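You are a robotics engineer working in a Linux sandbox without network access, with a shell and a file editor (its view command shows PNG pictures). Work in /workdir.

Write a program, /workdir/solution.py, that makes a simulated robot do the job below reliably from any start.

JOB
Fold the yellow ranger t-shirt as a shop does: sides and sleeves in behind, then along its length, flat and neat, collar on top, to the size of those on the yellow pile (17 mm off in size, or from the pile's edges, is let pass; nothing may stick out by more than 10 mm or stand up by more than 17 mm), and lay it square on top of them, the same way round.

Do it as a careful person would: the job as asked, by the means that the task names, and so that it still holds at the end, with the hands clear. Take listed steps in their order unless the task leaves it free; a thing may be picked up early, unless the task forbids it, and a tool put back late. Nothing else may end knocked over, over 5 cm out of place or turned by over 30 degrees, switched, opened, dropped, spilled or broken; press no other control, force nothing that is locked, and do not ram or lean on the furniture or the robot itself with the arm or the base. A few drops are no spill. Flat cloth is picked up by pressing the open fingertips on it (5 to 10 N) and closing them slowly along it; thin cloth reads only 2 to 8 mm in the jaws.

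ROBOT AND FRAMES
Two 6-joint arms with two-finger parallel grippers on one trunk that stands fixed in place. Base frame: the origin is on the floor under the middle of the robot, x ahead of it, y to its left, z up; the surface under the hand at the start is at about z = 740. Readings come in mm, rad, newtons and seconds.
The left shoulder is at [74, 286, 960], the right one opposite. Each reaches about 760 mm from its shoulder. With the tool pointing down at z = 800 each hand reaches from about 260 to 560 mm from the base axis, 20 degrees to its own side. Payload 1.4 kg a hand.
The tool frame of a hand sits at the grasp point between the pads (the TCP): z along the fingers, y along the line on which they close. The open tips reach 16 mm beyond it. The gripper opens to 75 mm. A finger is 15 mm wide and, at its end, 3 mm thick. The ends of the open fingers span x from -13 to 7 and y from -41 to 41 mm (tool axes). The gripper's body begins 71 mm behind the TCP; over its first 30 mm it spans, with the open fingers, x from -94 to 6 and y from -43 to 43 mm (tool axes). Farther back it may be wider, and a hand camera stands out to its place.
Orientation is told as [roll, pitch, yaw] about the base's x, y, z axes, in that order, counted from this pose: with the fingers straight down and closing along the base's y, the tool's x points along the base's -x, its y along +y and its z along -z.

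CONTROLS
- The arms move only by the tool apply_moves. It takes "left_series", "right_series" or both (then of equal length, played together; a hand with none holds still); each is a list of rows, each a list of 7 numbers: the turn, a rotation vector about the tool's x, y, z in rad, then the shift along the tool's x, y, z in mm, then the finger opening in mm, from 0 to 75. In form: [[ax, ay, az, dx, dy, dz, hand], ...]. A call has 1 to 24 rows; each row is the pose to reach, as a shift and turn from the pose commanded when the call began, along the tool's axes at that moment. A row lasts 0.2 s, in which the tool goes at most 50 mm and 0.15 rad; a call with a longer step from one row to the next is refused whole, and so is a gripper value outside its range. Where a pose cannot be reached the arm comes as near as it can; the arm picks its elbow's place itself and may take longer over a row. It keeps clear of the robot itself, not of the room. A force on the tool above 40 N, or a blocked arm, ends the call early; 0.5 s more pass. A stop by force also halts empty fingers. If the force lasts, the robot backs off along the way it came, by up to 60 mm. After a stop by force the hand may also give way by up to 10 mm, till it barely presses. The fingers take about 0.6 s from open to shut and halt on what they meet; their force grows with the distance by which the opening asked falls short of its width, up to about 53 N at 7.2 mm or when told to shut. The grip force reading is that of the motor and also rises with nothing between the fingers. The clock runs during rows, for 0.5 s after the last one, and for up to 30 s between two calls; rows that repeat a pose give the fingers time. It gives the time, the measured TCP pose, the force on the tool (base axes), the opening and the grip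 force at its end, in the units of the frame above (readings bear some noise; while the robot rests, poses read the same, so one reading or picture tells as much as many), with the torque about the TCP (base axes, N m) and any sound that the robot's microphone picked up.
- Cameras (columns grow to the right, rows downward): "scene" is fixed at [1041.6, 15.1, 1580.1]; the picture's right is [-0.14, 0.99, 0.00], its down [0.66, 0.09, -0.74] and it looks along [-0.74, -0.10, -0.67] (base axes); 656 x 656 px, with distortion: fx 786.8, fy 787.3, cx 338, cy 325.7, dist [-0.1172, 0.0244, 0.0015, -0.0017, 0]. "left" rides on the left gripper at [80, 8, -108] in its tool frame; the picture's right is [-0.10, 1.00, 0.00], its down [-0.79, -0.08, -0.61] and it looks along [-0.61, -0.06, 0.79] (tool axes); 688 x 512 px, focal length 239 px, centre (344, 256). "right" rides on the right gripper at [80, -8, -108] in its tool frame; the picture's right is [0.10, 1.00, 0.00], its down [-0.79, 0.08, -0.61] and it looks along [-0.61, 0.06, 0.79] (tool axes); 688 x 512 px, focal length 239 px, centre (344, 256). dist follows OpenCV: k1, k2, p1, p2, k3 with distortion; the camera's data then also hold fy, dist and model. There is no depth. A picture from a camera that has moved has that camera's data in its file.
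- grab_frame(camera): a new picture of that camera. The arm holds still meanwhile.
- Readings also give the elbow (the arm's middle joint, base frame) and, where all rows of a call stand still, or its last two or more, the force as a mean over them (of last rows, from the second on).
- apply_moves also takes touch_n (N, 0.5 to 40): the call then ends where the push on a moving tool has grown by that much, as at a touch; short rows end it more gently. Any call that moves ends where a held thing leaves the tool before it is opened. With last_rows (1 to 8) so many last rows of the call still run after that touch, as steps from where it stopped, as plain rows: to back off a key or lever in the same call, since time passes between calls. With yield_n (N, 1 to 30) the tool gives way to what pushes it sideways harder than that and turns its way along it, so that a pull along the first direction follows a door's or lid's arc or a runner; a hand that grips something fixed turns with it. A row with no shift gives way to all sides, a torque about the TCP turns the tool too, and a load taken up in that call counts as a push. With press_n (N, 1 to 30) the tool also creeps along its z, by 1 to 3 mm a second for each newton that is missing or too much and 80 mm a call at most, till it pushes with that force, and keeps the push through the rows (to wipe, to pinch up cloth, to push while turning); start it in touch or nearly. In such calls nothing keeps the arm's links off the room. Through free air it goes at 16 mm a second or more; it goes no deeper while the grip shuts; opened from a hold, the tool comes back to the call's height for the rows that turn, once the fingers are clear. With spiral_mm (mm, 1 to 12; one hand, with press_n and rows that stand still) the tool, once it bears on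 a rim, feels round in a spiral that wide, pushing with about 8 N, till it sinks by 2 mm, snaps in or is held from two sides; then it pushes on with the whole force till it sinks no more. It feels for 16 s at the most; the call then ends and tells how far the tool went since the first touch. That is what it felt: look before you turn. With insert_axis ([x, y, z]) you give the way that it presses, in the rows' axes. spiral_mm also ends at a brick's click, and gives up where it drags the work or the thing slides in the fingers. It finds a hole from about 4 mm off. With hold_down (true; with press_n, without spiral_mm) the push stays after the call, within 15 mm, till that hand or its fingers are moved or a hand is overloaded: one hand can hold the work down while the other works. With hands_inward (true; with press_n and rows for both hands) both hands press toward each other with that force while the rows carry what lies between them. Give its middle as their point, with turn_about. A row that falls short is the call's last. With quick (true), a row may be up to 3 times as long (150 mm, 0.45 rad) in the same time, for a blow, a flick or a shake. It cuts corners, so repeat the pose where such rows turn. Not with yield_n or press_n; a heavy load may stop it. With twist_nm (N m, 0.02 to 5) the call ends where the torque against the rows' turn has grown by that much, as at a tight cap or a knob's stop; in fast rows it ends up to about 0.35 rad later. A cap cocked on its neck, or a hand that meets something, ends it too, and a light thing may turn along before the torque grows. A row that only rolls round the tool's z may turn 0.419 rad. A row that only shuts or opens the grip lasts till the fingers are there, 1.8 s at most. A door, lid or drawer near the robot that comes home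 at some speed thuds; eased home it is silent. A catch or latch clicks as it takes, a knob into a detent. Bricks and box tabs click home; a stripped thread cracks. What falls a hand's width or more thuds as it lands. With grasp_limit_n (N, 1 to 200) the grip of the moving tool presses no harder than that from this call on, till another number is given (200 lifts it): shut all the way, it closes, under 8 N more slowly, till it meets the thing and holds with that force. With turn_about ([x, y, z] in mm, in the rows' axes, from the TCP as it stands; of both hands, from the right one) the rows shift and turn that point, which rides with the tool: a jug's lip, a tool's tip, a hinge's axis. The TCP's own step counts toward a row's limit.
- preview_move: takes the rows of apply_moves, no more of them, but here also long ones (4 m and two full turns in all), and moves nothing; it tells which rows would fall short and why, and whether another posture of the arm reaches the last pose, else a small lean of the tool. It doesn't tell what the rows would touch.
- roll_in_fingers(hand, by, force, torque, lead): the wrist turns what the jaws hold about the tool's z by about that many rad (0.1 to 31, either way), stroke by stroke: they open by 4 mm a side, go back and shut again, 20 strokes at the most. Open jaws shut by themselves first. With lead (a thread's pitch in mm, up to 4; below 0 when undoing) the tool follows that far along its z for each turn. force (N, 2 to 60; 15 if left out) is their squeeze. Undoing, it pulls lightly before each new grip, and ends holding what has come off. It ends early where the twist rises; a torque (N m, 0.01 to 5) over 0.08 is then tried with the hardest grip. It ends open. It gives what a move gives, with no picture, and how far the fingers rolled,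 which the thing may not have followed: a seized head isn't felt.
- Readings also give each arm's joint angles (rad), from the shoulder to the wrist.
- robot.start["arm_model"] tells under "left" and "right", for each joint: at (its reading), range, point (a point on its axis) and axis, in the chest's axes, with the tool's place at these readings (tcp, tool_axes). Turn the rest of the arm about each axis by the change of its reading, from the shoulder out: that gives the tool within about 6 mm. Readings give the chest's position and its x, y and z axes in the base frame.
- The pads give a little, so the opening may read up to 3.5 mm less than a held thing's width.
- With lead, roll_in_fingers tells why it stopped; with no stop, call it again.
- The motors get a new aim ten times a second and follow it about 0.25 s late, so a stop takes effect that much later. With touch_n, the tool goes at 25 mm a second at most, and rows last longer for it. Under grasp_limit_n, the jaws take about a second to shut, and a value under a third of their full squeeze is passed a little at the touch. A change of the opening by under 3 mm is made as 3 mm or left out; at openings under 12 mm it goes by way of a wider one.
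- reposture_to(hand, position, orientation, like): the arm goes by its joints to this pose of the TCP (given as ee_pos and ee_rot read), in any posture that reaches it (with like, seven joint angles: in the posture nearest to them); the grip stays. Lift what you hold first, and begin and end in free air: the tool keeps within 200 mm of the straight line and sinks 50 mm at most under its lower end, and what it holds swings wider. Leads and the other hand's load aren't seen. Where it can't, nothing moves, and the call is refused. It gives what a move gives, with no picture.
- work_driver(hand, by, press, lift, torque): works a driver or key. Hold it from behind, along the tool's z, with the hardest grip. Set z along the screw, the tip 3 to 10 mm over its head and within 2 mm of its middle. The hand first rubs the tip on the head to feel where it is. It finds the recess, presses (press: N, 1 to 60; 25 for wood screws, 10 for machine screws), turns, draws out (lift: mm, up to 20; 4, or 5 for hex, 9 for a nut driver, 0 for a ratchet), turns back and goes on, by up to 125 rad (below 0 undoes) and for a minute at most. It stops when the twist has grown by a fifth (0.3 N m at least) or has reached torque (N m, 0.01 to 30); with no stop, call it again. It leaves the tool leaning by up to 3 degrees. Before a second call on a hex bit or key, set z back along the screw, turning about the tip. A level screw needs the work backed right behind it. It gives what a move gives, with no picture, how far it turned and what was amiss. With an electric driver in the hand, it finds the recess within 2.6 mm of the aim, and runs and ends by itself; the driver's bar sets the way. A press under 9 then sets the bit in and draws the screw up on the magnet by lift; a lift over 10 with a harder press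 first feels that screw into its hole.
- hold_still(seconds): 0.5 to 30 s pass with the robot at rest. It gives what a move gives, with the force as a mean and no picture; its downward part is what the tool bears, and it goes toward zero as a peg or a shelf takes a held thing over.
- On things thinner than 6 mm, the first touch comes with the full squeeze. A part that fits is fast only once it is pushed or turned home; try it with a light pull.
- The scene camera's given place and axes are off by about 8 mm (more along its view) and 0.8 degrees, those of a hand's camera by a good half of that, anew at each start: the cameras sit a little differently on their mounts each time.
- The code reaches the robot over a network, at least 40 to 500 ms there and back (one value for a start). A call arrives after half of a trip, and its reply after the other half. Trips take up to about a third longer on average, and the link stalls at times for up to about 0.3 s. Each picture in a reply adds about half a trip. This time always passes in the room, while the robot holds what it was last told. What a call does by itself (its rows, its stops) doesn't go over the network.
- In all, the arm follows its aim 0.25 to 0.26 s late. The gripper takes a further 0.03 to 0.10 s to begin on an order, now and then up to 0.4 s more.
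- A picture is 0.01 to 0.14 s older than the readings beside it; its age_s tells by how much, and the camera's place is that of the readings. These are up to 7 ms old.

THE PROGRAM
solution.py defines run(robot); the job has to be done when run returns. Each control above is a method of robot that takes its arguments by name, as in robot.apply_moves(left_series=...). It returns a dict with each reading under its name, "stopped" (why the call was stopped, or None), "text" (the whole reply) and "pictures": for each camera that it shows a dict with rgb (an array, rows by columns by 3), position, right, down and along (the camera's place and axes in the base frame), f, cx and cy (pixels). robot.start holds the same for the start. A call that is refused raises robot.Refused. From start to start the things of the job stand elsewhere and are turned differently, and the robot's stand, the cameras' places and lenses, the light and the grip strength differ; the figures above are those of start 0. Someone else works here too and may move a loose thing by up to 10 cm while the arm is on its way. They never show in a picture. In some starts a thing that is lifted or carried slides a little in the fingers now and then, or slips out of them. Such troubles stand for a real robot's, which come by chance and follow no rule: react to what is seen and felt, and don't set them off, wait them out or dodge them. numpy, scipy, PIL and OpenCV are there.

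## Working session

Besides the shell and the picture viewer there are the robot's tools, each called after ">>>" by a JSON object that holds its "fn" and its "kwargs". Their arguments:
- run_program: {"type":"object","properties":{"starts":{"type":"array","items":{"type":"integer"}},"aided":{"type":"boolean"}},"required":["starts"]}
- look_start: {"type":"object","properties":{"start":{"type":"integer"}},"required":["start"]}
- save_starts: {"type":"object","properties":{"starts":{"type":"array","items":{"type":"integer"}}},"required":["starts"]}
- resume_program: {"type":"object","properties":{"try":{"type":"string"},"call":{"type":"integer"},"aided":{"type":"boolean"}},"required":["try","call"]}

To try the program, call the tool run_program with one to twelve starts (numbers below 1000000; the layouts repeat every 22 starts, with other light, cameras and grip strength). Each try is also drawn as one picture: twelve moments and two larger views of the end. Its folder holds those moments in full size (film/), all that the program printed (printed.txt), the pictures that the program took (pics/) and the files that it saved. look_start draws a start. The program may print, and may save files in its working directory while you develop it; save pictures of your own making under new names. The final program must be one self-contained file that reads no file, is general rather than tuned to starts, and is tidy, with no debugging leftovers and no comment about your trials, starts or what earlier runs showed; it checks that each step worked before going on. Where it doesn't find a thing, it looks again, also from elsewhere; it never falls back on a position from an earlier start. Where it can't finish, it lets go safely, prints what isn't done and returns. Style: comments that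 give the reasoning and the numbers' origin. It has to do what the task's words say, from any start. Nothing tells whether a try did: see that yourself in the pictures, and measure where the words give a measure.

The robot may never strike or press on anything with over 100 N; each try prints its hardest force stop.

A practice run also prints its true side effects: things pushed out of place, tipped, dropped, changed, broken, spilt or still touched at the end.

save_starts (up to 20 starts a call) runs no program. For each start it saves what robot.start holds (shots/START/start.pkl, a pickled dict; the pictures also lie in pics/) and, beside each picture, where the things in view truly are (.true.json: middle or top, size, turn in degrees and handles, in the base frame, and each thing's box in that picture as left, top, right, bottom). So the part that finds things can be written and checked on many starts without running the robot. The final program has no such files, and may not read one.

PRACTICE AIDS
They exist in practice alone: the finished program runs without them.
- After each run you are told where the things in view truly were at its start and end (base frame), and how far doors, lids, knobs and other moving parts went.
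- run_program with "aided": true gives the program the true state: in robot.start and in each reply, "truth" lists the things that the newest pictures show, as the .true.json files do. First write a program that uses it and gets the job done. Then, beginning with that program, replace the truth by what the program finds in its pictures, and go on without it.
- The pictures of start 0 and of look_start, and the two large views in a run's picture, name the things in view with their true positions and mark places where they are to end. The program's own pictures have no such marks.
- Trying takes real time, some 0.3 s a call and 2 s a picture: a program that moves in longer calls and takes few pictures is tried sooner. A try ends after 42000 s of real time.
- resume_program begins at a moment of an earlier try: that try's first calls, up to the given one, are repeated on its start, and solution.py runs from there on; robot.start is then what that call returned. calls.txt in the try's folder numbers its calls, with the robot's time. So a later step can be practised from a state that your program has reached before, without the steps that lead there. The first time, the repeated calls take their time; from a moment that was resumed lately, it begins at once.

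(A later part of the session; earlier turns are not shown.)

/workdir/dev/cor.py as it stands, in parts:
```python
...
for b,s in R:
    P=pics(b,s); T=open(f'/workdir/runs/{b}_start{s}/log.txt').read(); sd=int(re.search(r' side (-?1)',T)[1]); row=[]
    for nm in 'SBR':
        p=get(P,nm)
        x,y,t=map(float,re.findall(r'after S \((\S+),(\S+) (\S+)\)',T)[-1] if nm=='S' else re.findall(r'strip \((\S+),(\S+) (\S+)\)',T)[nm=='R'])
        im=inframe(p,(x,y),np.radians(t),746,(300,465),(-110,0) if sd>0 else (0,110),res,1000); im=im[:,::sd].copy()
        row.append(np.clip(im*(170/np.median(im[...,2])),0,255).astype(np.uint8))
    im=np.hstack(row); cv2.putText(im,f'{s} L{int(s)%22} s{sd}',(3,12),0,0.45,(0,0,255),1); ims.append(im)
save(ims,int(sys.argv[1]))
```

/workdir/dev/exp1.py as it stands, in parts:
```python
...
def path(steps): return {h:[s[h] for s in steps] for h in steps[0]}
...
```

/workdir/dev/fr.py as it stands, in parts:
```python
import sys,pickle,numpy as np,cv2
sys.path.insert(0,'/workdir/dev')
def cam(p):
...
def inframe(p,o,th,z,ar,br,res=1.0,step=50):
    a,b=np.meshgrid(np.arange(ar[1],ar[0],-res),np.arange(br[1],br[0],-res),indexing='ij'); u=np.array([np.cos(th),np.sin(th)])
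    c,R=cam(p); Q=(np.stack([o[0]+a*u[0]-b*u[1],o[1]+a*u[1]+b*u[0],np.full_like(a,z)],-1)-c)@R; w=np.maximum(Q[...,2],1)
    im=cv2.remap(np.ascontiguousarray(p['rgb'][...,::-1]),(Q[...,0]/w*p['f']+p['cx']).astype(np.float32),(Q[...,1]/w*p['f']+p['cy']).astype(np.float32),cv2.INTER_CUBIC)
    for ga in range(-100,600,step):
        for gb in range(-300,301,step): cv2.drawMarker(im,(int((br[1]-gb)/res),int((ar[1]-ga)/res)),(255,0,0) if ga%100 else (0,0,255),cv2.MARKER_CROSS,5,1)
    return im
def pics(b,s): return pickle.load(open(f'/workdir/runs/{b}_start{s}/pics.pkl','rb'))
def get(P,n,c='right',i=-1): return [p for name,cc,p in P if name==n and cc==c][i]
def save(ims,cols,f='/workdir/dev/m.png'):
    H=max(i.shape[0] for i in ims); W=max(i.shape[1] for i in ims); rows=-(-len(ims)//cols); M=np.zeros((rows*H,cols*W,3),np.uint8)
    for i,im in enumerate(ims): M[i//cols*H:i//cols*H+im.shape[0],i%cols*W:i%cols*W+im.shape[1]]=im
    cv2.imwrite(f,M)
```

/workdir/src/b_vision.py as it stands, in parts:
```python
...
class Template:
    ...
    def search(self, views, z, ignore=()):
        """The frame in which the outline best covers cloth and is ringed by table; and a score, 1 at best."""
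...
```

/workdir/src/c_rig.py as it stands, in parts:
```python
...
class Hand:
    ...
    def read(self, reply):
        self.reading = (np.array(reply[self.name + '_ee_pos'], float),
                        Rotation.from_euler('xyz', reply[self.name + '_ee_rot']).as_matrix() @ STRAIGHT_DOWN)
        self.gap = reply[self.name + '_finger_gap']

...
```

>>> {"fn": "run_program", "kwargs": {"starts": [6019,6013,6026,6021,6041,6030,6046,6029,6063,6058,6061,6064], "aided": true}}

```text
start 6019: the program ran to its end; ended at 96 s after 67 calls; force stops 0; side effects: none; picture: runs/047_start6019/film.png
truly, at the start (base frame, mm): yellow ranger t-shirt middle [496.0, 13.0, 742.0], its own corners (two of the hem, then the upper outer ends) [[237.0, 132.0, 742.0], [301.0, -195.0, 742.0], [657.0, -213.0, 743.0], [560.0, 283.0, 743.0]], the middle of its top edge [695.0, 52.0, 742.0], 100% lying open; folded yellow t-shirt middle [450.0, -385.0, 792.0], turned -91.0 degrees; folded yellow t-shirt middle [461.0, -387.0, 771.0], turned -90.0 degrees; folded yellow t-shirt middle [454.0, -383.0, 750.0], turned -93.0 degrees
truly, at the end (base frame, mm): yellow ranger t-shirt middle [490.0, 14.0, 747.0], its own corners (two of the hem, then the upper outer ends) [[488.0, -221.0, 748.0], [405.0, -193.0, 758.0], [558.0, 106.0, 756.0], [451.0, 132.0, 751.0]], the middle of its top edge [531.0, 209.0, 742.0], 54% lying open; folded yellow t-shirt middle [450.0, -385.0, 792.0], turned -91.0 degrees; folded yellow t-shirt middle [461.0, -387.0, 771.0], turned -90.0 degrees; folded yellow t-shirt middle [454.0, -383.0, 750.0], turned -93.0 degrees
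Not done: turning the shirt round, folding it along its length, getting at the pile, laying the shirt on the pile, leaving it flat and square. Reason: stop.

start 6013: the program ran to its end; ended at 89 s after 67 calls; force stops 0; side effects: none; picture: runs/047_start6013/film.png
truly, at the start (base frame, mm): yellow ranger t-shirt middle [519.0, -52.0, 742.0], its own corners (two of the hem, then the upper outer ends) [[252.0, 50.0, 742.0], [338.0, -272.0, 742.0], [694.0, -266.0, 743.0], [565.0, 222.0, 743.0]], the middle of its top edge [715.0, 0.0, 742.0], 100% lying open; folded yellow t-shirt middle [412.0, -484.0, 792.0], turned -102.0 degrees; folded yellow t-shirt middle [421.0, -495.0, 771.0], turned -101.0 degrees; folded yellow t-shirt middle [416.0, -487.0, 750.0], turned -103.0 degrees
truly, at the end (base frame, mm): yellow ranger t-shirt middle [493.0, 12.0, 748.0], its own corners (two of the hem, then the upper outer ends) [[476.0, -219.0, 748.0], [414.0, -194.0, 762.0], [574.0, 95.0, 759.0], [472.0, 125.0, 758.0]], the middle of its top edge [529.0, 209.0, 742.0], 52% lying open; folded yellow t-shirt middle [412.0, -484.0, 792.0], turned -102.0 degrees; folded yellow t-shirt middle [421.0, -495.0, 771.0], turned -101.0 degrees; folded yellow t-shirt middle [416.0, -487.0, 750.0], turned -103.0 degrees
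Not done: turning the shirt round, folding it along its length, getting at the pile, laying the shirt on the pile, leaving it flat and square. Reason: stop.

start 6026: the program ran to its end; ended at 111 s after 85 calls; force stops 0; side effects: none; picture: runs/047_start6026/film.png
truly, at the start (base frame, mm): yellow ranger t-shirt middle [492.0, -115.0, 742.0], its own corners (two of the hem, then the upper outer ends) [[210.0, -67.0, 742.0], [356.0, -366.0, 742.0], [705.0, -292.0, 743.0], [485.0, 162.0, 743.0]], the middle of its top edge [674.0, -27.0, 742.0], 100% lying open; folded yellow t-shirt middle [494.0, -552.0, 792.0], turned -103.0 degrees; folded yellow t-shirt middle [503.0, -563.0, 771.0], turned -102.0 degrees; folded yellow t-shirt middle [498.0, -554.0, 750.0], turned -105.0 degrees
truly, at the end (base frame, mm): yellow ranger t-shirt middle [492.0, 15.0, 747.0], its own corners (two of the hem, then the upper outer ends) [[467.0, -213.0, 749.0], [417.0, -191.0, 759.0], [565.0, 98.0, 759.0], [448.0, 136.0, 752.0]], the middle of its top edge [539.0, 206.0, 742.0], 52% lying open; folded yellow t-shirt middle [494.0, -552.0, 792.0], turned -103.0 degrees; folded yellow t-shirt middle [503.0, -563.0, 771.0], turned -102.0 degrees; folded yellow t-shirt middle [498.0, -554.0, 750.0], turned -105.0 degrees
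Not done: turning the shirt round, folding it along its length, getting at the pile, laying the shirt on the pile, leaving it flat and square. Reason: stop.

start 6021: the program ran to its end; ended at 94 s after 67 calls; force stops 0; side effects: none; picture: runs/047_start6021/film.png
truly, at the start (base frame, mm): yellow ranger t-shirt middle [418.0, -136.0, 742.0], its own corners (two of the hem, then the upper outer ends) [[179.0, 20.0, 742.0], [194.0, -313.0, 742.0], [544.0, -383.0, 743.0], [521.0, 121.0, 743.0]], the middle of its top edge [621.0, -127.0, 742.0], 100% lying open; folded yellow t-shirt middle [389.0, -618.0, 792.0], turned -71.0 degrees; folded yellow t-shirt middle [400.0, -617.0, 771.0], turned -70.0 degrees; folded yellow t-shirt middle [393.0, -612.0, 750.0], turned -72.0 degrees
truly, at the end (base frame, mm): yellow ranger t-shirt middle [491.0, 16.0, 747.0], its own corners (two of the hem, then the upper outer ends) [[479.0, -220.0, 756.0], [390.0, -179.0, 761.0], [565.0, 107.0, 759.0], [448.0, 141.0, 747.0]], the middle of its top edge [530.0, 210.0, 742.0], 52% lying open; folded yellow t-shirt middle [389.0, -618.0, 792.0], turned -71.0 degrees; folded yellow t-shirt middle [400.0, -617.0, 771.0], turned -70.0 degrees; folded yellow t-shirt middle [393.0, -612.0, 750.0], turned -72.0 degrees
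Not done: turning the shirt round, folding it along its length, getting at the pile, laying the shirt on the pile, leaving it flat and square. Reason: stop.

start 6041: the program ran to its end; ended at 95 s after 67 calls; force stops 0; side effects: none; picture: runs/047_start6041/film.png
truly, at the start (base frame, mm): yellow ranger t-shirt middle [496.0, 13.0, 742.0], its own corners (two of the hem, then the upper outer ends) [[237.0, 132.0, 742.0], [301.0, -195.0, 742.0], [657.0, -213.0, 743.0], [560.0, 283.0, 743.0]], the middle of its top edge [695.0, 52.0, 742.0], 100% lying open; folded yellow t-shirt middle [450.0, -385.0, 792.0], turned -91.0 degrees; folded yellow t-shirt middle [461.0, -387.0, 771.0], turned -90.0 degrees; folded yellow t-shirt middle [454.0, -383.0, 750.0], turned -93.0 degrees
truly, at the end (base frame, mm): yellow ranger t-shirt middle [492.0, 15.0, 747.0], its own corners (two of the hem, then the upper outer ends) [[480.0, -218.0, 754.0], [429.0, -199.0, 758.0], [569.0, 111.0, 756.0], [467.0, 129.0, 756.0]], the middle of its top edge [534.0, 207.0, 742.0], 53% lying open; folded yellow t-shirt middle [450.0, -385.0, 792.0], turned -91.0 degrees; folded yellow t-shirt middle [461.0, -387.0, 771.0], turned -90.0 degrees; folded yellow t-shirt middle [454.0, -383.0, 750.0], turned -93.0 degrees
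Not done: turning the shirt round, folding it along its length, getting at the pile, laying the shirt on the pile, leaving it flat and square. Reason: stop.

start 6030: the program ran to its end; ended at 103 s after 67 calls; force stops 0; side effects: none; picture: runs/047_start6030/film.png
truly, at the start (base frame, mm): yellow ranger t-shirt middle [412.0, -39.0, 742.0], its own corners (two of the hem, then the upper outer ends) [[198.0, 150.0, 742.0], [165.0, -182.0, 742.0], [501.0, -301.0, 743.0], [551.0, 201.0, 743.0]], the middle of its top edge [614.0, -59.0, 742.0], 100% lying open; folded yellow t-shirt middle [347.0, -488.0, 792.0], turned -115.0 degrees; folded yellow t-shirt middle [354.0, -491.0, 771.0], turned -114.0 degrees; folded yellow t-shirt middle [351.0, -482.0, 750.0], turned -117.0 degrees
truly, at the end (base frame, mm): yellow ranger t-shirt middle [495.0, 19.0, 747.0], its own corners (two of the hem, then the upper outer ends) [[479.0, -210.0, 749.0], [402.0, -185.0, 756.0], [577.0, 99.0, 759.0], [460.0, 136.0, 745.0]], the middle of its top edge [539.0, 212.0, 742.0], 54% lying open; folded yellow t-shirt middle [347.0, -488.0, 792.0], turned -115.0 degrees; folded yellow t-shirt middle [354.0, -491.0, 771.0], turned -114.0 degrees; folded yellow t-shirt middle [351.0, -482.0, 750.0], turned -117.0 degrees
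Not done: turning the shirt round, folding it along its length, getting at the pile, laying the shirt on the pile, leaving it flat and square. Reason: stop.

start 6046: the program ran to its end; ended at 99 s after 67 calls; force stops 0; side effects: none; picture: runs/047_start6046/film.png
truly, at the start (base frame, mm): yellow ranger t-shirt middle [442.0, 7.0, 742.0], its own corners (two of the hem, then the upper outer ends) [[173.0, 102.0, 742.0], [266.0, -218.0, 742.0], [622.0, -204.0, 743.0], [482.0, 281.0, 743.0]], the middle of its top edge [637.0, 63.0, 742.0], 100% lying open; folded yellow t-shirt middle [343.0, -402.0, 792.0], turned -79.0 degrees; folded yellow t-shirt middle [354.0, -396.0, 771.0], turned -78.0 degrees; folded yellow t-shirt middle [348.0, -392.0, 750.0], turned -80.0 degrees
truly, at the end (base frame, mm): yellow ranger t-shirt middle [492.0, 18.0, 747.0], its own corners (two of the hem, then the upper outer ends) [[479.0, -212.0, 749.0], [414.0, -188.0, 758.0], [570.0, 104.0, 759.0], [451.0, 139.0, 746.0]], the middle of its top edge [529.0, 214.0, 742.0], 53% lying open; folded yellow t-shirt middle [343.0, -402.0, 792.0], turned -79.0 degrees; folded yellow t-shirt middle [354.0, -396.0, 771.0], turned -78.0 degrees; folded yellow t-shirt middle [348.0, -392.0, 750.0], turned -80.0 degrees
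Not done: turning the shirt round, folding it along its length, getting at the pile, laying the shirt on the pile, leaving it flat and square. Reason: stop.

start 6029: the program ran to its end; ended at 94 s after 67 calls; force stops 0; side effects: none; picture: runs/047_start6029/film.png
truly, at the start (base frame, mm): yellow ranger t-shirt middle [494.0, -44.0, 742.0], its own corners (two of the hem, then the upper outer ends) [[234.0, 72.0, 742.0], [301.0, -254.0, 742.0], [657.0, -268.0, 743.0], [555.0, 226.0, 743.0]], the middle of its top edge [693.0, -3.0, 742.0], 100% lying open; folded yellow t-shirt middle [363.0, -487.0, 792.0], turned -61.0 degrees; folded yellow t-shirt middle [372.0, -488.0, 771.0], turned -60.0 degrees; folded yellow t-shirt middle [365.0, -487.0, 750.0], turned -62.0 degrees
truly, at the end (base frame, mm): yellow ranger t-shirt middle [488.0, 18.0, 746.0], its own corners (two of the hem, then the upper outer ends) [[472.0, -212.0, 759.0], [412.0, -192.0, 756.0], [571.0, 106.0, 756.0], [447.0, 143.0, 749.0]], the middle of its top edge [530.0, 209.0, 742.0], 52% lying open; folded yellow t-shirt middle [363.0, -487.0, 792.0], turned -61.0 degrees; folded yellow t-shirt middle [372.0, -488.0, 771.0], turned -60.0 degrees; folded yellow t-shirt middle [365.0, -487.0, 750.0], turned -62.0 degrees
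Not done: turning the shirt round, folding it along its length, getting at the pile, laying the shirt on the pile, leaving it flat and square. Reason: stop.

start 6063: the program ran to its end; ended at 93 s after 67 calls; force stops 0; side effects: none; picture: runs/047_start6063/film.png
truly, at the start (base frame, mm): yellow ranger t-shirt middle [496.0, 13.0, 742.0], its own corners (two of the hem, then the upper outer ends) [[237.0, 132.0, 742.0], [301.0, -195.0, 742.0], [657.0, -213.0, 743.0], [560.0, 283.0, 743.0]], the middle of its top edge [695.0, 52.0, 742.0], 100% lying open; folded yellow t-shirt middle [450.0, -385.0, 792.0], turned -91.0 degrees; folded yellow t-shirt middle [461.0, -387.0, 771.0], turned -90.0 degrees; folded yellow t-shirt middle [454.0, -383.0, 750.0], turned -93.0 degrees
truly, at the end (base frame, mm): yellow ranger t-shirt middle [486.0, 12.0, 747.0], its own corners (two of the hem, then the upper outer ends) [[481.0, -222.0, 748.0], [407.0, -194.0, 761.0], [563.0, 97.0, 758.0], [452.0, 131.0, 751.0]], the middle of its top edge [526.0, 207.0, 742.0], 53% lying open; folded yellow t-shirt middle [450.0, -385.0, 792.0], turned -91.0 degrees; folded yellow t-shirt middle [461.0, -387.0, 771.0], turned -90.0 degrees; folded yellow t-shirt middle [454.0, -383.0, 750.0], turned -93.0 degrees
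Not done: turning the shirt round, folding it along its length, getting at the pile, laying the shirt on the pile, leaving it flat and square. Reason: stop.

start 6058: the program ran to its end; ended at 101 s after 67 calls; force stops 0; side effects: none; picture: runs/047_start6058/film.png
truly, at the start (base frame, mm): yellow ranger t-shirt middle [492.0, 52.0, 742.0], its own corners (two of the hem, then the upper outer ends) [[241.0, 187.0, 742.0], [284.0, -144.0, 742.0], [639.0, -184.0, 743.0], [573.0, 317.0, 743.0]], the middle of its top edge [693.0, 78.0, 742.0], 100% lying open; folded yellow t-shirt middle [352.0, -470.0, 792.0], turned -85.0 degrees
truly, at the end (base frame, mm): yellow ranger t-shirt middle [484.0, 17.0, 747.0], its own corners (two of the hem, then the upper outer ends) [[474.0, -220.0, 749.0], [385.0, -186.0, 757.0], [552.0, 102.0, 758.0], [449.0, 130.0, 751.0]], the middle of its top edge [533.0, 210.0, 742.0], 54% lying open; folded yellow t-shirt middle [352.0, -470.0, 792.0], turned -85.0 degrees; folded yellow t-shirt middle [364.0, -466.0, 771.0], turned -84.0 degrees; folded yellow t-shirt middle [358.0, -464.0, 750.0], turned -86.0 degrees
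Not done: turning the shirt round, folding it along its length, getting at the pile, laying the shirt on the pile, leaving it flat and square. Reason: stop.

start 6061: the program ran to its end; ended at 108 s after 67 calls; force stops 0; side effects: none; picture: runs/047_start6061/film.png
truly, at the start (base frame, mm): yellow ranger t-shirt middle [512.0, 94.0, 742.0], its own corners (two of the hem, then the upper outer ends) [[244.0, 191.0, 742.0], [334.0, -129.0, 742.0], [691.0, -118.0, 743.0], [554.0, 367.0, 743.0]], the middle of its top edge [707.0, 148.0, 742.0], 100% lying open; folded yellow t-shirt middle [376.0, -346.0, 792.0], turned -101.0 degrees; folded yellow t-shirt middle [385.0, -357.0, 771.0], turned -100.0 degrees; folded yellow t-shirt middle [380.0, -349.0, 750.0], turned -102.0 degrees
truly, at the end (base frame, mm): yellow ranger t-shirt middle [484.0, 54.0, 747.0], its own corners (two of the hem, then the upper outer ends) [[478.0, -182.0, 755.0], [405.0, -154.0, 758.0], [549.0, 143.0, 757.0], [448.0, 174.0, 752.0]], the middle of its top edge [524.0, 249.0, 742.0], 54% lying open; folded yellow t-shirt middle [376.0, -346.0, 792.0], turned -101.0 degrees; folded yellow t-shirt middle [385.0, -357.0, 771.0], turned -100.0 degrees; folded yellow t-shirt middle [380.0, -349.0, 750.0], turned -102.0 degrees
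Not done: turning the shirt round, folding it along its length, getting at the pile, laying the shirt on the pile, leaving it flat and square. Reason: stop.

start 6064: the program ran to its end; ended at 92 s after 67 calls; force stops 0; side effects: none; picture: runs/047_start6064/film.png
truly, at the start (base frame, mm): yellow ranger t-shirt middle [537.0, 94.0, 742.0], its own corners (two of the hem, then the upper outer ends) [[278.0, 213.0, 742.0], [342.0, -114.0, 742.0], [698.0, -132.0, 743.0], [601.0, 364.0, 743.0]], the middle of its top edge [736.0, 133.0, 742.0], 100% lying open; folded yellow t-shirt middle [400.0, -286.0, 792.0], turned -84.0 degrees; folded yellow t-shirt middle [412.0, -282.0, 771.0], turned -83.0 degrees; folded yellow t-shirt middle [406.0, -279.0, 750.0], turned -86.0 degrees
truly, at the end (base frame, mm): yellow ranger t-shirt middle [489.0, 108.0, 746.0], its own corners (two of the hem, then the upper outer ends) [[486.0, -129.0, 749.0], [422.0, -104.0, 754.0], [564.0, 203.0, 758.0], [437.0, 226.0, 747.0]], the middle of its top edge [531.0, 304.0, 742.0], 53% lying open; folded yellow t-shirt middle [400.0, -286.0, 792.0], turned -84.0 degrees; folded yellow t-shirt middle [412.0, -282.0, 771.0], turned -83.0 degrees; folded yellow t-shirt middle [406.0, -279.0, 750.0], turned -86.0 degrees
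Not done: turning the shirt round, folding it along its length, getting at the pile, laying the shirt on the pile, leaving it flat and square. Reason: stop.
```

```bash
cd /workdir; for s in 6019 6013 6026 6021 6041 6030 6046 6029 6063 6058 6061 6064; do d=runs/047_start$s; echo "L$((s%22)) $s $(grep ' side -\?1' $d/log.txt | head -1 | sed -E 's/.*side//; s/array//g; s/[][()]//g; s/\.//g; s/ +/ /g') $(grep -o 'PINCH.*' $d/log.txt | awk '{printf "%s ",$NF}') $(grep -o 'first.*' $d/log.txt | tr '\n' ';') $(grep "TRUE [SB] " $d/log.txt | sed -E 's/.*TRUE (.) top ([0-9]+).*/\1\2/' | tr '\n' ' ')"; done
cat > dev/cor2.py <<'E'
import sys,glob,re; sys.path.insert(0,'/workdir/dev')
from fr import *
ims=[]; res=0.9
for a in sys.argv[2:]:
    b,s=a.split(':'); P=pics(b,s); T=open(f'/workdir/runs/{b}_start{s}/log.txt').read(); sd=int(re.search(r' side (-?1)',T)[1])
    x,y,t=map(float,re.findall(r'strip \((\S+),(\S+) (\S+)\)',T)[0]); im=inframe(get(P,'B'),(x,y),np.radians(t),746,(230,465),(-120,120),res,1000)[:,::sd]
    im=np.clip(im*(170/np.median(im[...,2])),0,255).astype(np.uint8).copy(); cv2.putText(im,f'{s} L{int(s)%22} s{sd}',(3,12),0,0.45,(0,0,255),1); ims.append(im)
save(ims,int(sys.argv[1]))
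E
python3 dev/cor2.py 4 $(for s in 6019 6013 6026 6021 6041 6030 6046 6029 6063 6058 6061 6064; do echo 047:$s; done)
```

```text
L13 6019  1 40, 100, 11, 0, 0, 380, 100, 11, 24, 5 3.7 3.9 2.6 2.2  first [86. 85.] tip [334. 255.] OUT 8; S764 B775 
L7 6013  1 40, 100, 15, 0, 0, 365, 100, 15, 31, 8 3.6 4.3 3.2 2.2  first [96. 92.] tip [332. 253.] OUT 12; S771 B775 
L20 6026  1 40, 100, 25, -7, -3, 380, 100, 25, 33, 15 3.7 4.1 3.1 2.7  first [82. 78.] tip [332. 253.] OUT 12; S763 B777 
L15 6021  1 70, 100, 3, -20, -1, 365, 100, 3, 32, 1 4.0 3.4 2.9 2.7  first [83. 85.] tip [336. 252.] OUT 11; S767 B777 
L13 6041  1 40, 100, 11, 0, 0, 398, 100, 11, 27, 5 3.7 3.4 3.4 2.7  first [95. 92.] tip [336. 255.] OUT 8; S760 B764 
L2 6030  1 50, 100, -6, -20, 2, 398, 100, -6, 24, -2 4.0 4.4 2.4 2.4  first [92. 90.] tip [336. 256.] OUT 8; S761 B768 
L18 6046  1 40, 100, 17, -15, -5, 398, 100, 17, 15, 5 3.8 4.2 2.7 2.1  first [92. 90.] tip [333. 255.] OUT 9; S761 B771 
L1 6029  1 40, 100, 12, 0, 0, 398, 100, 12, 35, 7 4.0 4.0 3.3 3.7  first [89. 88.] tip [337. 254.] OUT 11; S759 B771 
L13 6063  1 40, 100, 11, 0, 0, 398, 100, 11, 27, 5 3.7 4.1 2.2 3.3  first [89. 88.] tip [335. 255.] OUT 9; S760 B770 
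L8 6058  1 40, 100, 7, 0, 0, 398, 100, 7, 28, 4 3.8 3.4 2.7 2.7  first [87. 81.] tip [333. 254.] OUT 10; S763 B776 
L11 6061  1 40, 100, 16, 8, 2, 398, 100, 16, 31, 9 3.6 3.8 2.7 2.7  first [91. 86.] tip [333. 255.] OUT 9; S765 B774 
L14 6064  1 40, 100, 11, 16, 3, 398, 100, 11, 35, 7 3.8 4.2 3.4 3.6  first [89. 84.] tip [337. 257.] OUT 6; S761 B763 
```

View /workdir/dev/m.png

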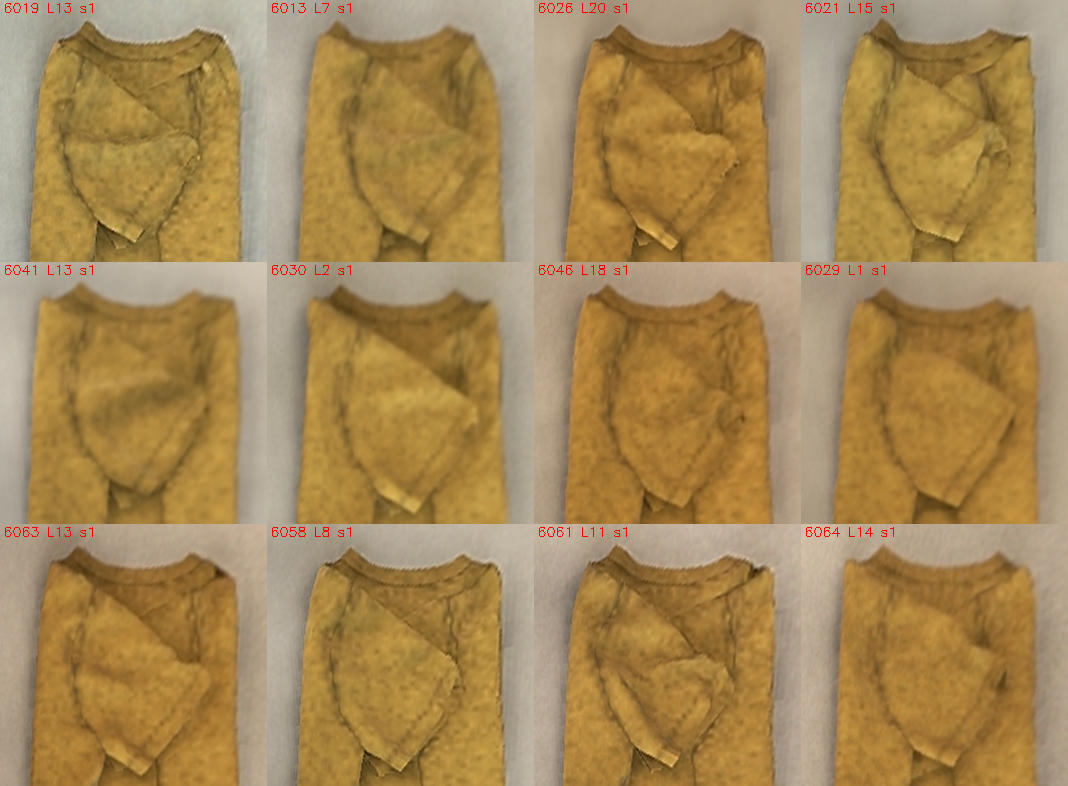

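```bash
cd /workdir; sed -n '/STATE put_pile_back/,$p' runs/046_start5933/log.txt | cut -c1-220 | grep -v TRUE; echo; sed -n '/STATE put_pile_back/,$p' runs/044_start5625/log.txt | cut -c1-220 | grep -v TRUE | head -30; echo; grep -h "push_pile |" runs/04[456]_start*/log.txt | sed -E 's/.* F (\S+) .*/\1/' | awk -F, '{f=sqrt($1*$1+$2*$2+$3*$3); if(f>17) printf "%d ", f}'
```

```text
244.2 w2421 STATE put_pile_back
244.2 w2421 PUSH (339,-353 7.5) (384,-625 19.6) a -6 way [90.  0.] to 0.375 lean [0. 0.]
246.5 w2422 push_pile/jump | r 323,-235,851 e 6,-1,4 F 0,0,3 g 74.6  
248.3 w2424 put_pile_back/push_pile | r 323,-233,759 e 5,1,2 F 0,0,4 g 74.6  
249.7 w2431 put_pile_back/push_pile | r 324,-255,747 e 3,2,0 F 0,3,1 g 74.6  
252.0 w2463 put_pile_back/push_pile | r 323,-363,744 e -1,4,-3 F -1,2,-1 g 74.6  
253.7 w2476 put_pile_back/push_pile | r 314,-330,851 e -3,3,-6 F 1,-1,-4 g 74.6  
255.3 w2477 find_pile/jump | r 327,-403,1052 e 0,3,-2 F -4,2,-5 g 74.6  
255.3 w2478 pile search (352,-460 -162.0) 0.7754647731781006 [ 334.82543353 -448.76531792]
255.3 w2478 pile (243,-483 12.6) 217 x 194 [97. 14.]
255.3 w2478 PILE pushed (359,-349 5.0) (8, -95, 5) (-6, -101, 5)
255.3 w2478 PUSH (349,-460 12.6) (384,-625 19.6) a -6 way [-90.  40.] to 1.0 lean [  9. -39.]
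257.7 w2480 push_pile/jump | r 317,-343,846 e 1,0,-1 F 4,0,0 g 74.6  
259.5 w2482 put_pile_back/push_pile | r 319,-341,760 e 3,2,3 F 1,0,3 g 74.6  
260.9 w2492 put_pile_back/push_pile | r 324,-364,749 e 2,1,2 F -1,1,3 g 74.6  
263.0 w2529 put_pile_back/push_pile | r 340,-433,752 e 5,35,6 F 0,0,0 g 74.6 stopped in row 7 (right hand): the force on the tool passed its limit  
265.2 w2566 put_pile_back/push_pile | r 332,-504,850 e -4,3,-7 F 0,0,-4 g 74.6  
267.1 w2568 find_pile/jump | r 371,-548,1048 e 0,0,0 F -8,4,-8 g 74.6  
267.1 w2569 pile search (384,-588 -150.0) 0.8300202488899231 [ 365.50978136 -581.17836594]
267.1 w2569 pile (283,-635 26.5) 220 x 196 [98. 12.]
267.1 w2569 PILE pushed (398,-566 22.0) (4, -6, 1) (-6, -4, 2)
267.1 w2569 PUSH (381,-586 26.5) (384,-625 19.6) a 35 way [-90.  40.] to 1.0 lean [ 18. -36.]
269.7 w2571 push_pile/jump | r 359,-463,844 e 1,0,-3 F 5,-2,0 g 74.6  
271.5 w2572 put_pile_back/push_pile | r 362,-465,761 e 3,-2,4 F 0,0,4 g 74.6  
272.9 w2578 put_pile_back/push_pile | r 365,-482,748 e -4,2,1 F -4,3,3 g 74.6  
274.3 w2606 put_pile_back/push_pile | r 386,-519,745 e 0,7,-2 F -3,4,2 g 74.6  
276.1 w2627 put_pile_back/push_pile | r 369,-491,849 e -5,3,-8 F 0,-2,-4 g 74.6  
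277.9 w2629 find_pile/jump | r 371,-548,1049 e 0,0,1 F 0,1,-1 g 74.6  
277.9 w2631 pile search (400,-620 -156.0) 0.8348004221916199 [ 381.56689342 -618.18820862]
277.9 w2631 pile (295,-664 22.4) 219 x 203 [98.  9.]
277.9 w2631 PILE pushed (414,-601 19.0) (5, -6, 1) (-7, -7, 1)
277.9 w2631 PILE end (414,-601 19.0) (5, -6, 1) (-7, -7, 1)
279.9 w2632 park/jump | r 299,-433,1009 e -1,-3,-1 F 4,-3,4 g 74.6  

224.9 w4648 STATE put_pile_back
224.9 w4648 PUSH (339,-339 7.2) (384,-624 19.7) a -5 way [90.  0.] to 0.375 lean [0. 0.]
226.4 w4649 push_pile/jump | r 325,-221,851 e 6,0,4 F 3,2,2 g 74.8  
228.0 w4676 put_pile_back/push_pile | r 323,-221,759 e 4,-1,2 F -1,-1,2 g 74.8  
229.2 w4708 put_pile_back/push_pile | r 323,-243,746 e 1,0,-1 F 0,3,2 g 74.8  
231.4 w4790 put_pile_back/push_pile | r 325,-352,745 e 1,5,-3 F 1,2,1 g 74.8  
233.2 w4836 put_pile_back/push_pile | r 314,-324,851 e -4,0,-6 F 0,-2,-4 g 74.8  
234.6 w4837 find_pile/jump | r 326,-396,1052 e 1,2,-3 F -6,1,-6 g 74.8  
234.6 w4839 pile search (352,-452 -168.0) 0.8281043767929077 [ 340.42240373 -435.22987165]
234.6 w4839 pile (241,-475 12.2) 225 x 201 [106.  18.]
234.6 w4839 PILE pushed (366,-435 9.0) (7, -1, 0) (-7, -9, 1)
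234.6 w4839 PUSH (351,-451 12.2) (384,-624 19.7) a -4 way [-90.  40.] to 1.0 lean [  8. -39.]
236.4 w4840 push_pile/jump | r 322,-334,846 e 1,1,-1 F 5,2,1 g 74.8  
238.0 w4855 put_pile_back/push_pile | r 324,-332,759 e 2,2,2 F 0,0,3 g 74.8  
239.2 w4886 put_pile_back/push_pile | r 329,-353,748 e 2,3,1 F 0,3,2 g 74.8  
241.5 w4973 put_pile_back/push_pile | r 342,-456,751 e 1,38,5 F 0,0,1 g 74.8 stopped in row 9 (right hand): the force on the tool passed its limit  
243.3 w5036 put_pile_back/push_pile | r 334,-502,849 e -3,3,-8 F 1,-1,-5 g 74.8  
245.0 w5042 find_pile/jump | r 370,-547,1049 e 0,0,1 F -4,2,-3 g 74.8  
245.0 w5043 pile search (384,-588 -156.0) 0.8447492122650146 [ 367.62174941 -578.77068558]
245.0 w5043 pile (277,-637 24.9) 226 x 205 [106.  15.]
245.0 w5043 PILE pushed (393,-567 21.0) (5, -6, 1) (-6, -13, 1)
245.0 w5043 PUSH (380,-590 24.9) (384,-624 19.7) a 35 way [-90.  40.] to 1.0 lean [ 17. -36.]
247.1 w5045 push_pile/jump | r 362,-466,844 e 1,0,-3 F 4,-2,0 g 74.8  
248.7 w5068 put_pile_back/push_pile | r 364,-466,760 e 3,-1,3 F 0,0,3 g 74.8  
249.8 w5100 put_pile_back/push_pile | r 366,-483,745 e -4,4,-2 F -3,4,1 g 74.8  
251.1 w5138 put_pile_back/push_pile | r 385,-520,749 e 0,5,1 F -5,4,2 g 74.8  
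252.6 w5179 put_pile_back/push_pile | r 371,-491,849 e -3,1,-8 F -1,-2,-3 g 74.8  
254.3 w5181 find_pile/jump | r 370,-547,1048 e 0,0,0 F -7,4,-6 g 74.8  
254.3 w5183 pile search (400,-628 -156.0) 0.8391535878181458 [ 383.39671362 -616.0657277 ]
254.3 w5183 pile (290,-668 22.0) 226 x 211 [106.  13.]
```

```bash
cd /workdir; ls runs/046_start5933 runs/046_start5933/film; tail -22 runs/046_start5933/calls.txt | cut -c1-400; grep -h "PUSH.*-90" runs/04[3456]_start*/log.txt | cut -c13- | sort | uniq | wc -l; grep -H -A4 "PUSH.*-90" runs/04[3456]_start*/log.txt | grep -v "jump" | awk 'NR%5==1||NR%5==4' | sed -E 's/runs\///; s/\/log.txt.{14}/ /; s/put_pile_back.push_pile//' | cut -c1-150
```

```text
runs/046_start5933:
calls.txt
film
film.png
log.txt
pics
pics.pkl
printed.txt
reply.txt
solution.py
state_bring_pile_near.pkl
state_fold_in_half.pkl
state_fold_second_side.pkl
state_lay_on_pile.pkl
state_pat_flat.pkl
state_put_pile_back.pkl
state_swing_round.pkl
state_turn_over.pkl

runs/046_start5933/film:
00_0s.png
01_17s.png
02_46s.png
03_63s.png
04_79s.png
05_97s.png
06_122s.png
07_146s.png
08_174s.png
09_205s.png
10_250s.png
11_280s.png
155 246.5 s reposture_to
156 248.3 s apply_moves
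157 249.7 s apply_moves
158 252.0 s apply_moves
159 253.7 s apply_moves
160 255.3 s reposture_to
161 255.6 s grab_frame
162 257.7 s reposture_to
163 259.5 s apply_moves
164 260.9 s apply_moves
165 263.0 s apply_moves
166 265.2 s apply_moves
167 267.1 s reposture_to
168 267.3 s grab_frame
169 269.7 s reposture_to
170 271.5 s apply_moves
171 272.9 s apply_moves
172 274.3 s apply_moves
173 276.1 s apply_moves
174 277.9 s reposture_to
175 278.2 s grab_frame
176 279.9 s reposture_to
7
044_start5615 USH (326,-479 12.1) (322,-516 14.2) a 18 way [-90.  40.] to 1.0 lean [  8. -39.]
044_start5615 ut_pile_back/push_pile | r 328,-416,752 e 10,5,8 F 2,9,14 g 74.5  
044_start5625 USH (351,-451 12.2) (384,-624 19.7) a -4 way [-90.  40.] to 1.0 lean [  8. -39.]
044_start5625 ut_pile_back/push_pile | r 342,-456,751 e 1,38,5 F 0,0,1 g 74.8 stopped in row 9 (right hand): the force on the tool passed its limit  
044_start5625 USH (380,-590 24.9) (384,-624 19.7) a 35 way [-90.  40.] to 1.0 lean [ 17. -36.]
044_start5625 ut_pile_back/push_pile | r 385,-520,749 e 0,5,1 F -5,4,2 g 74.8  
046_start5765 USH (348,-445 19.9) (359,-493 29.1) a -11 way [-90.  40.] to 1.0 lean [ 14. -38.]
046_start5765 ut_pile_back/push_pile | r 313,-413,749 e 8,4,2 F 2,5,6 g 74.5  
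046_start5813 USH (322,-479 10.4) (325,-516 14.2) a -7 way [-90.  40.] to 1.0 lean [  7. -39.]
046_start5813 ut_pile_back/push_pile | r 303,-425,750 e 8,4,5 F 3,6,4 g 75.0  
046_start5933 USH (349,-460 12.6) (384,-625 19.6) a -6 way [-90.  40.] to 1.0 lean [  9. -39.]
046_start5933 ut_pile_back/push_pile | r 340,-433,752 e 5,35,6 F 0,0,0 g 74.6 stopped in row 7 (right hand): the force on the tool passed its limit  
046_start5933 USH (381,-586 26.5) (384,-625 19.6) a 35 way [-90.  40.] to 1.0 lean [ 18. -36.]
046_start5933 ut_pile_back/push_pile | r 386,-519,745 e 0,7,-2 F -3,4,2 g 74.6  
```

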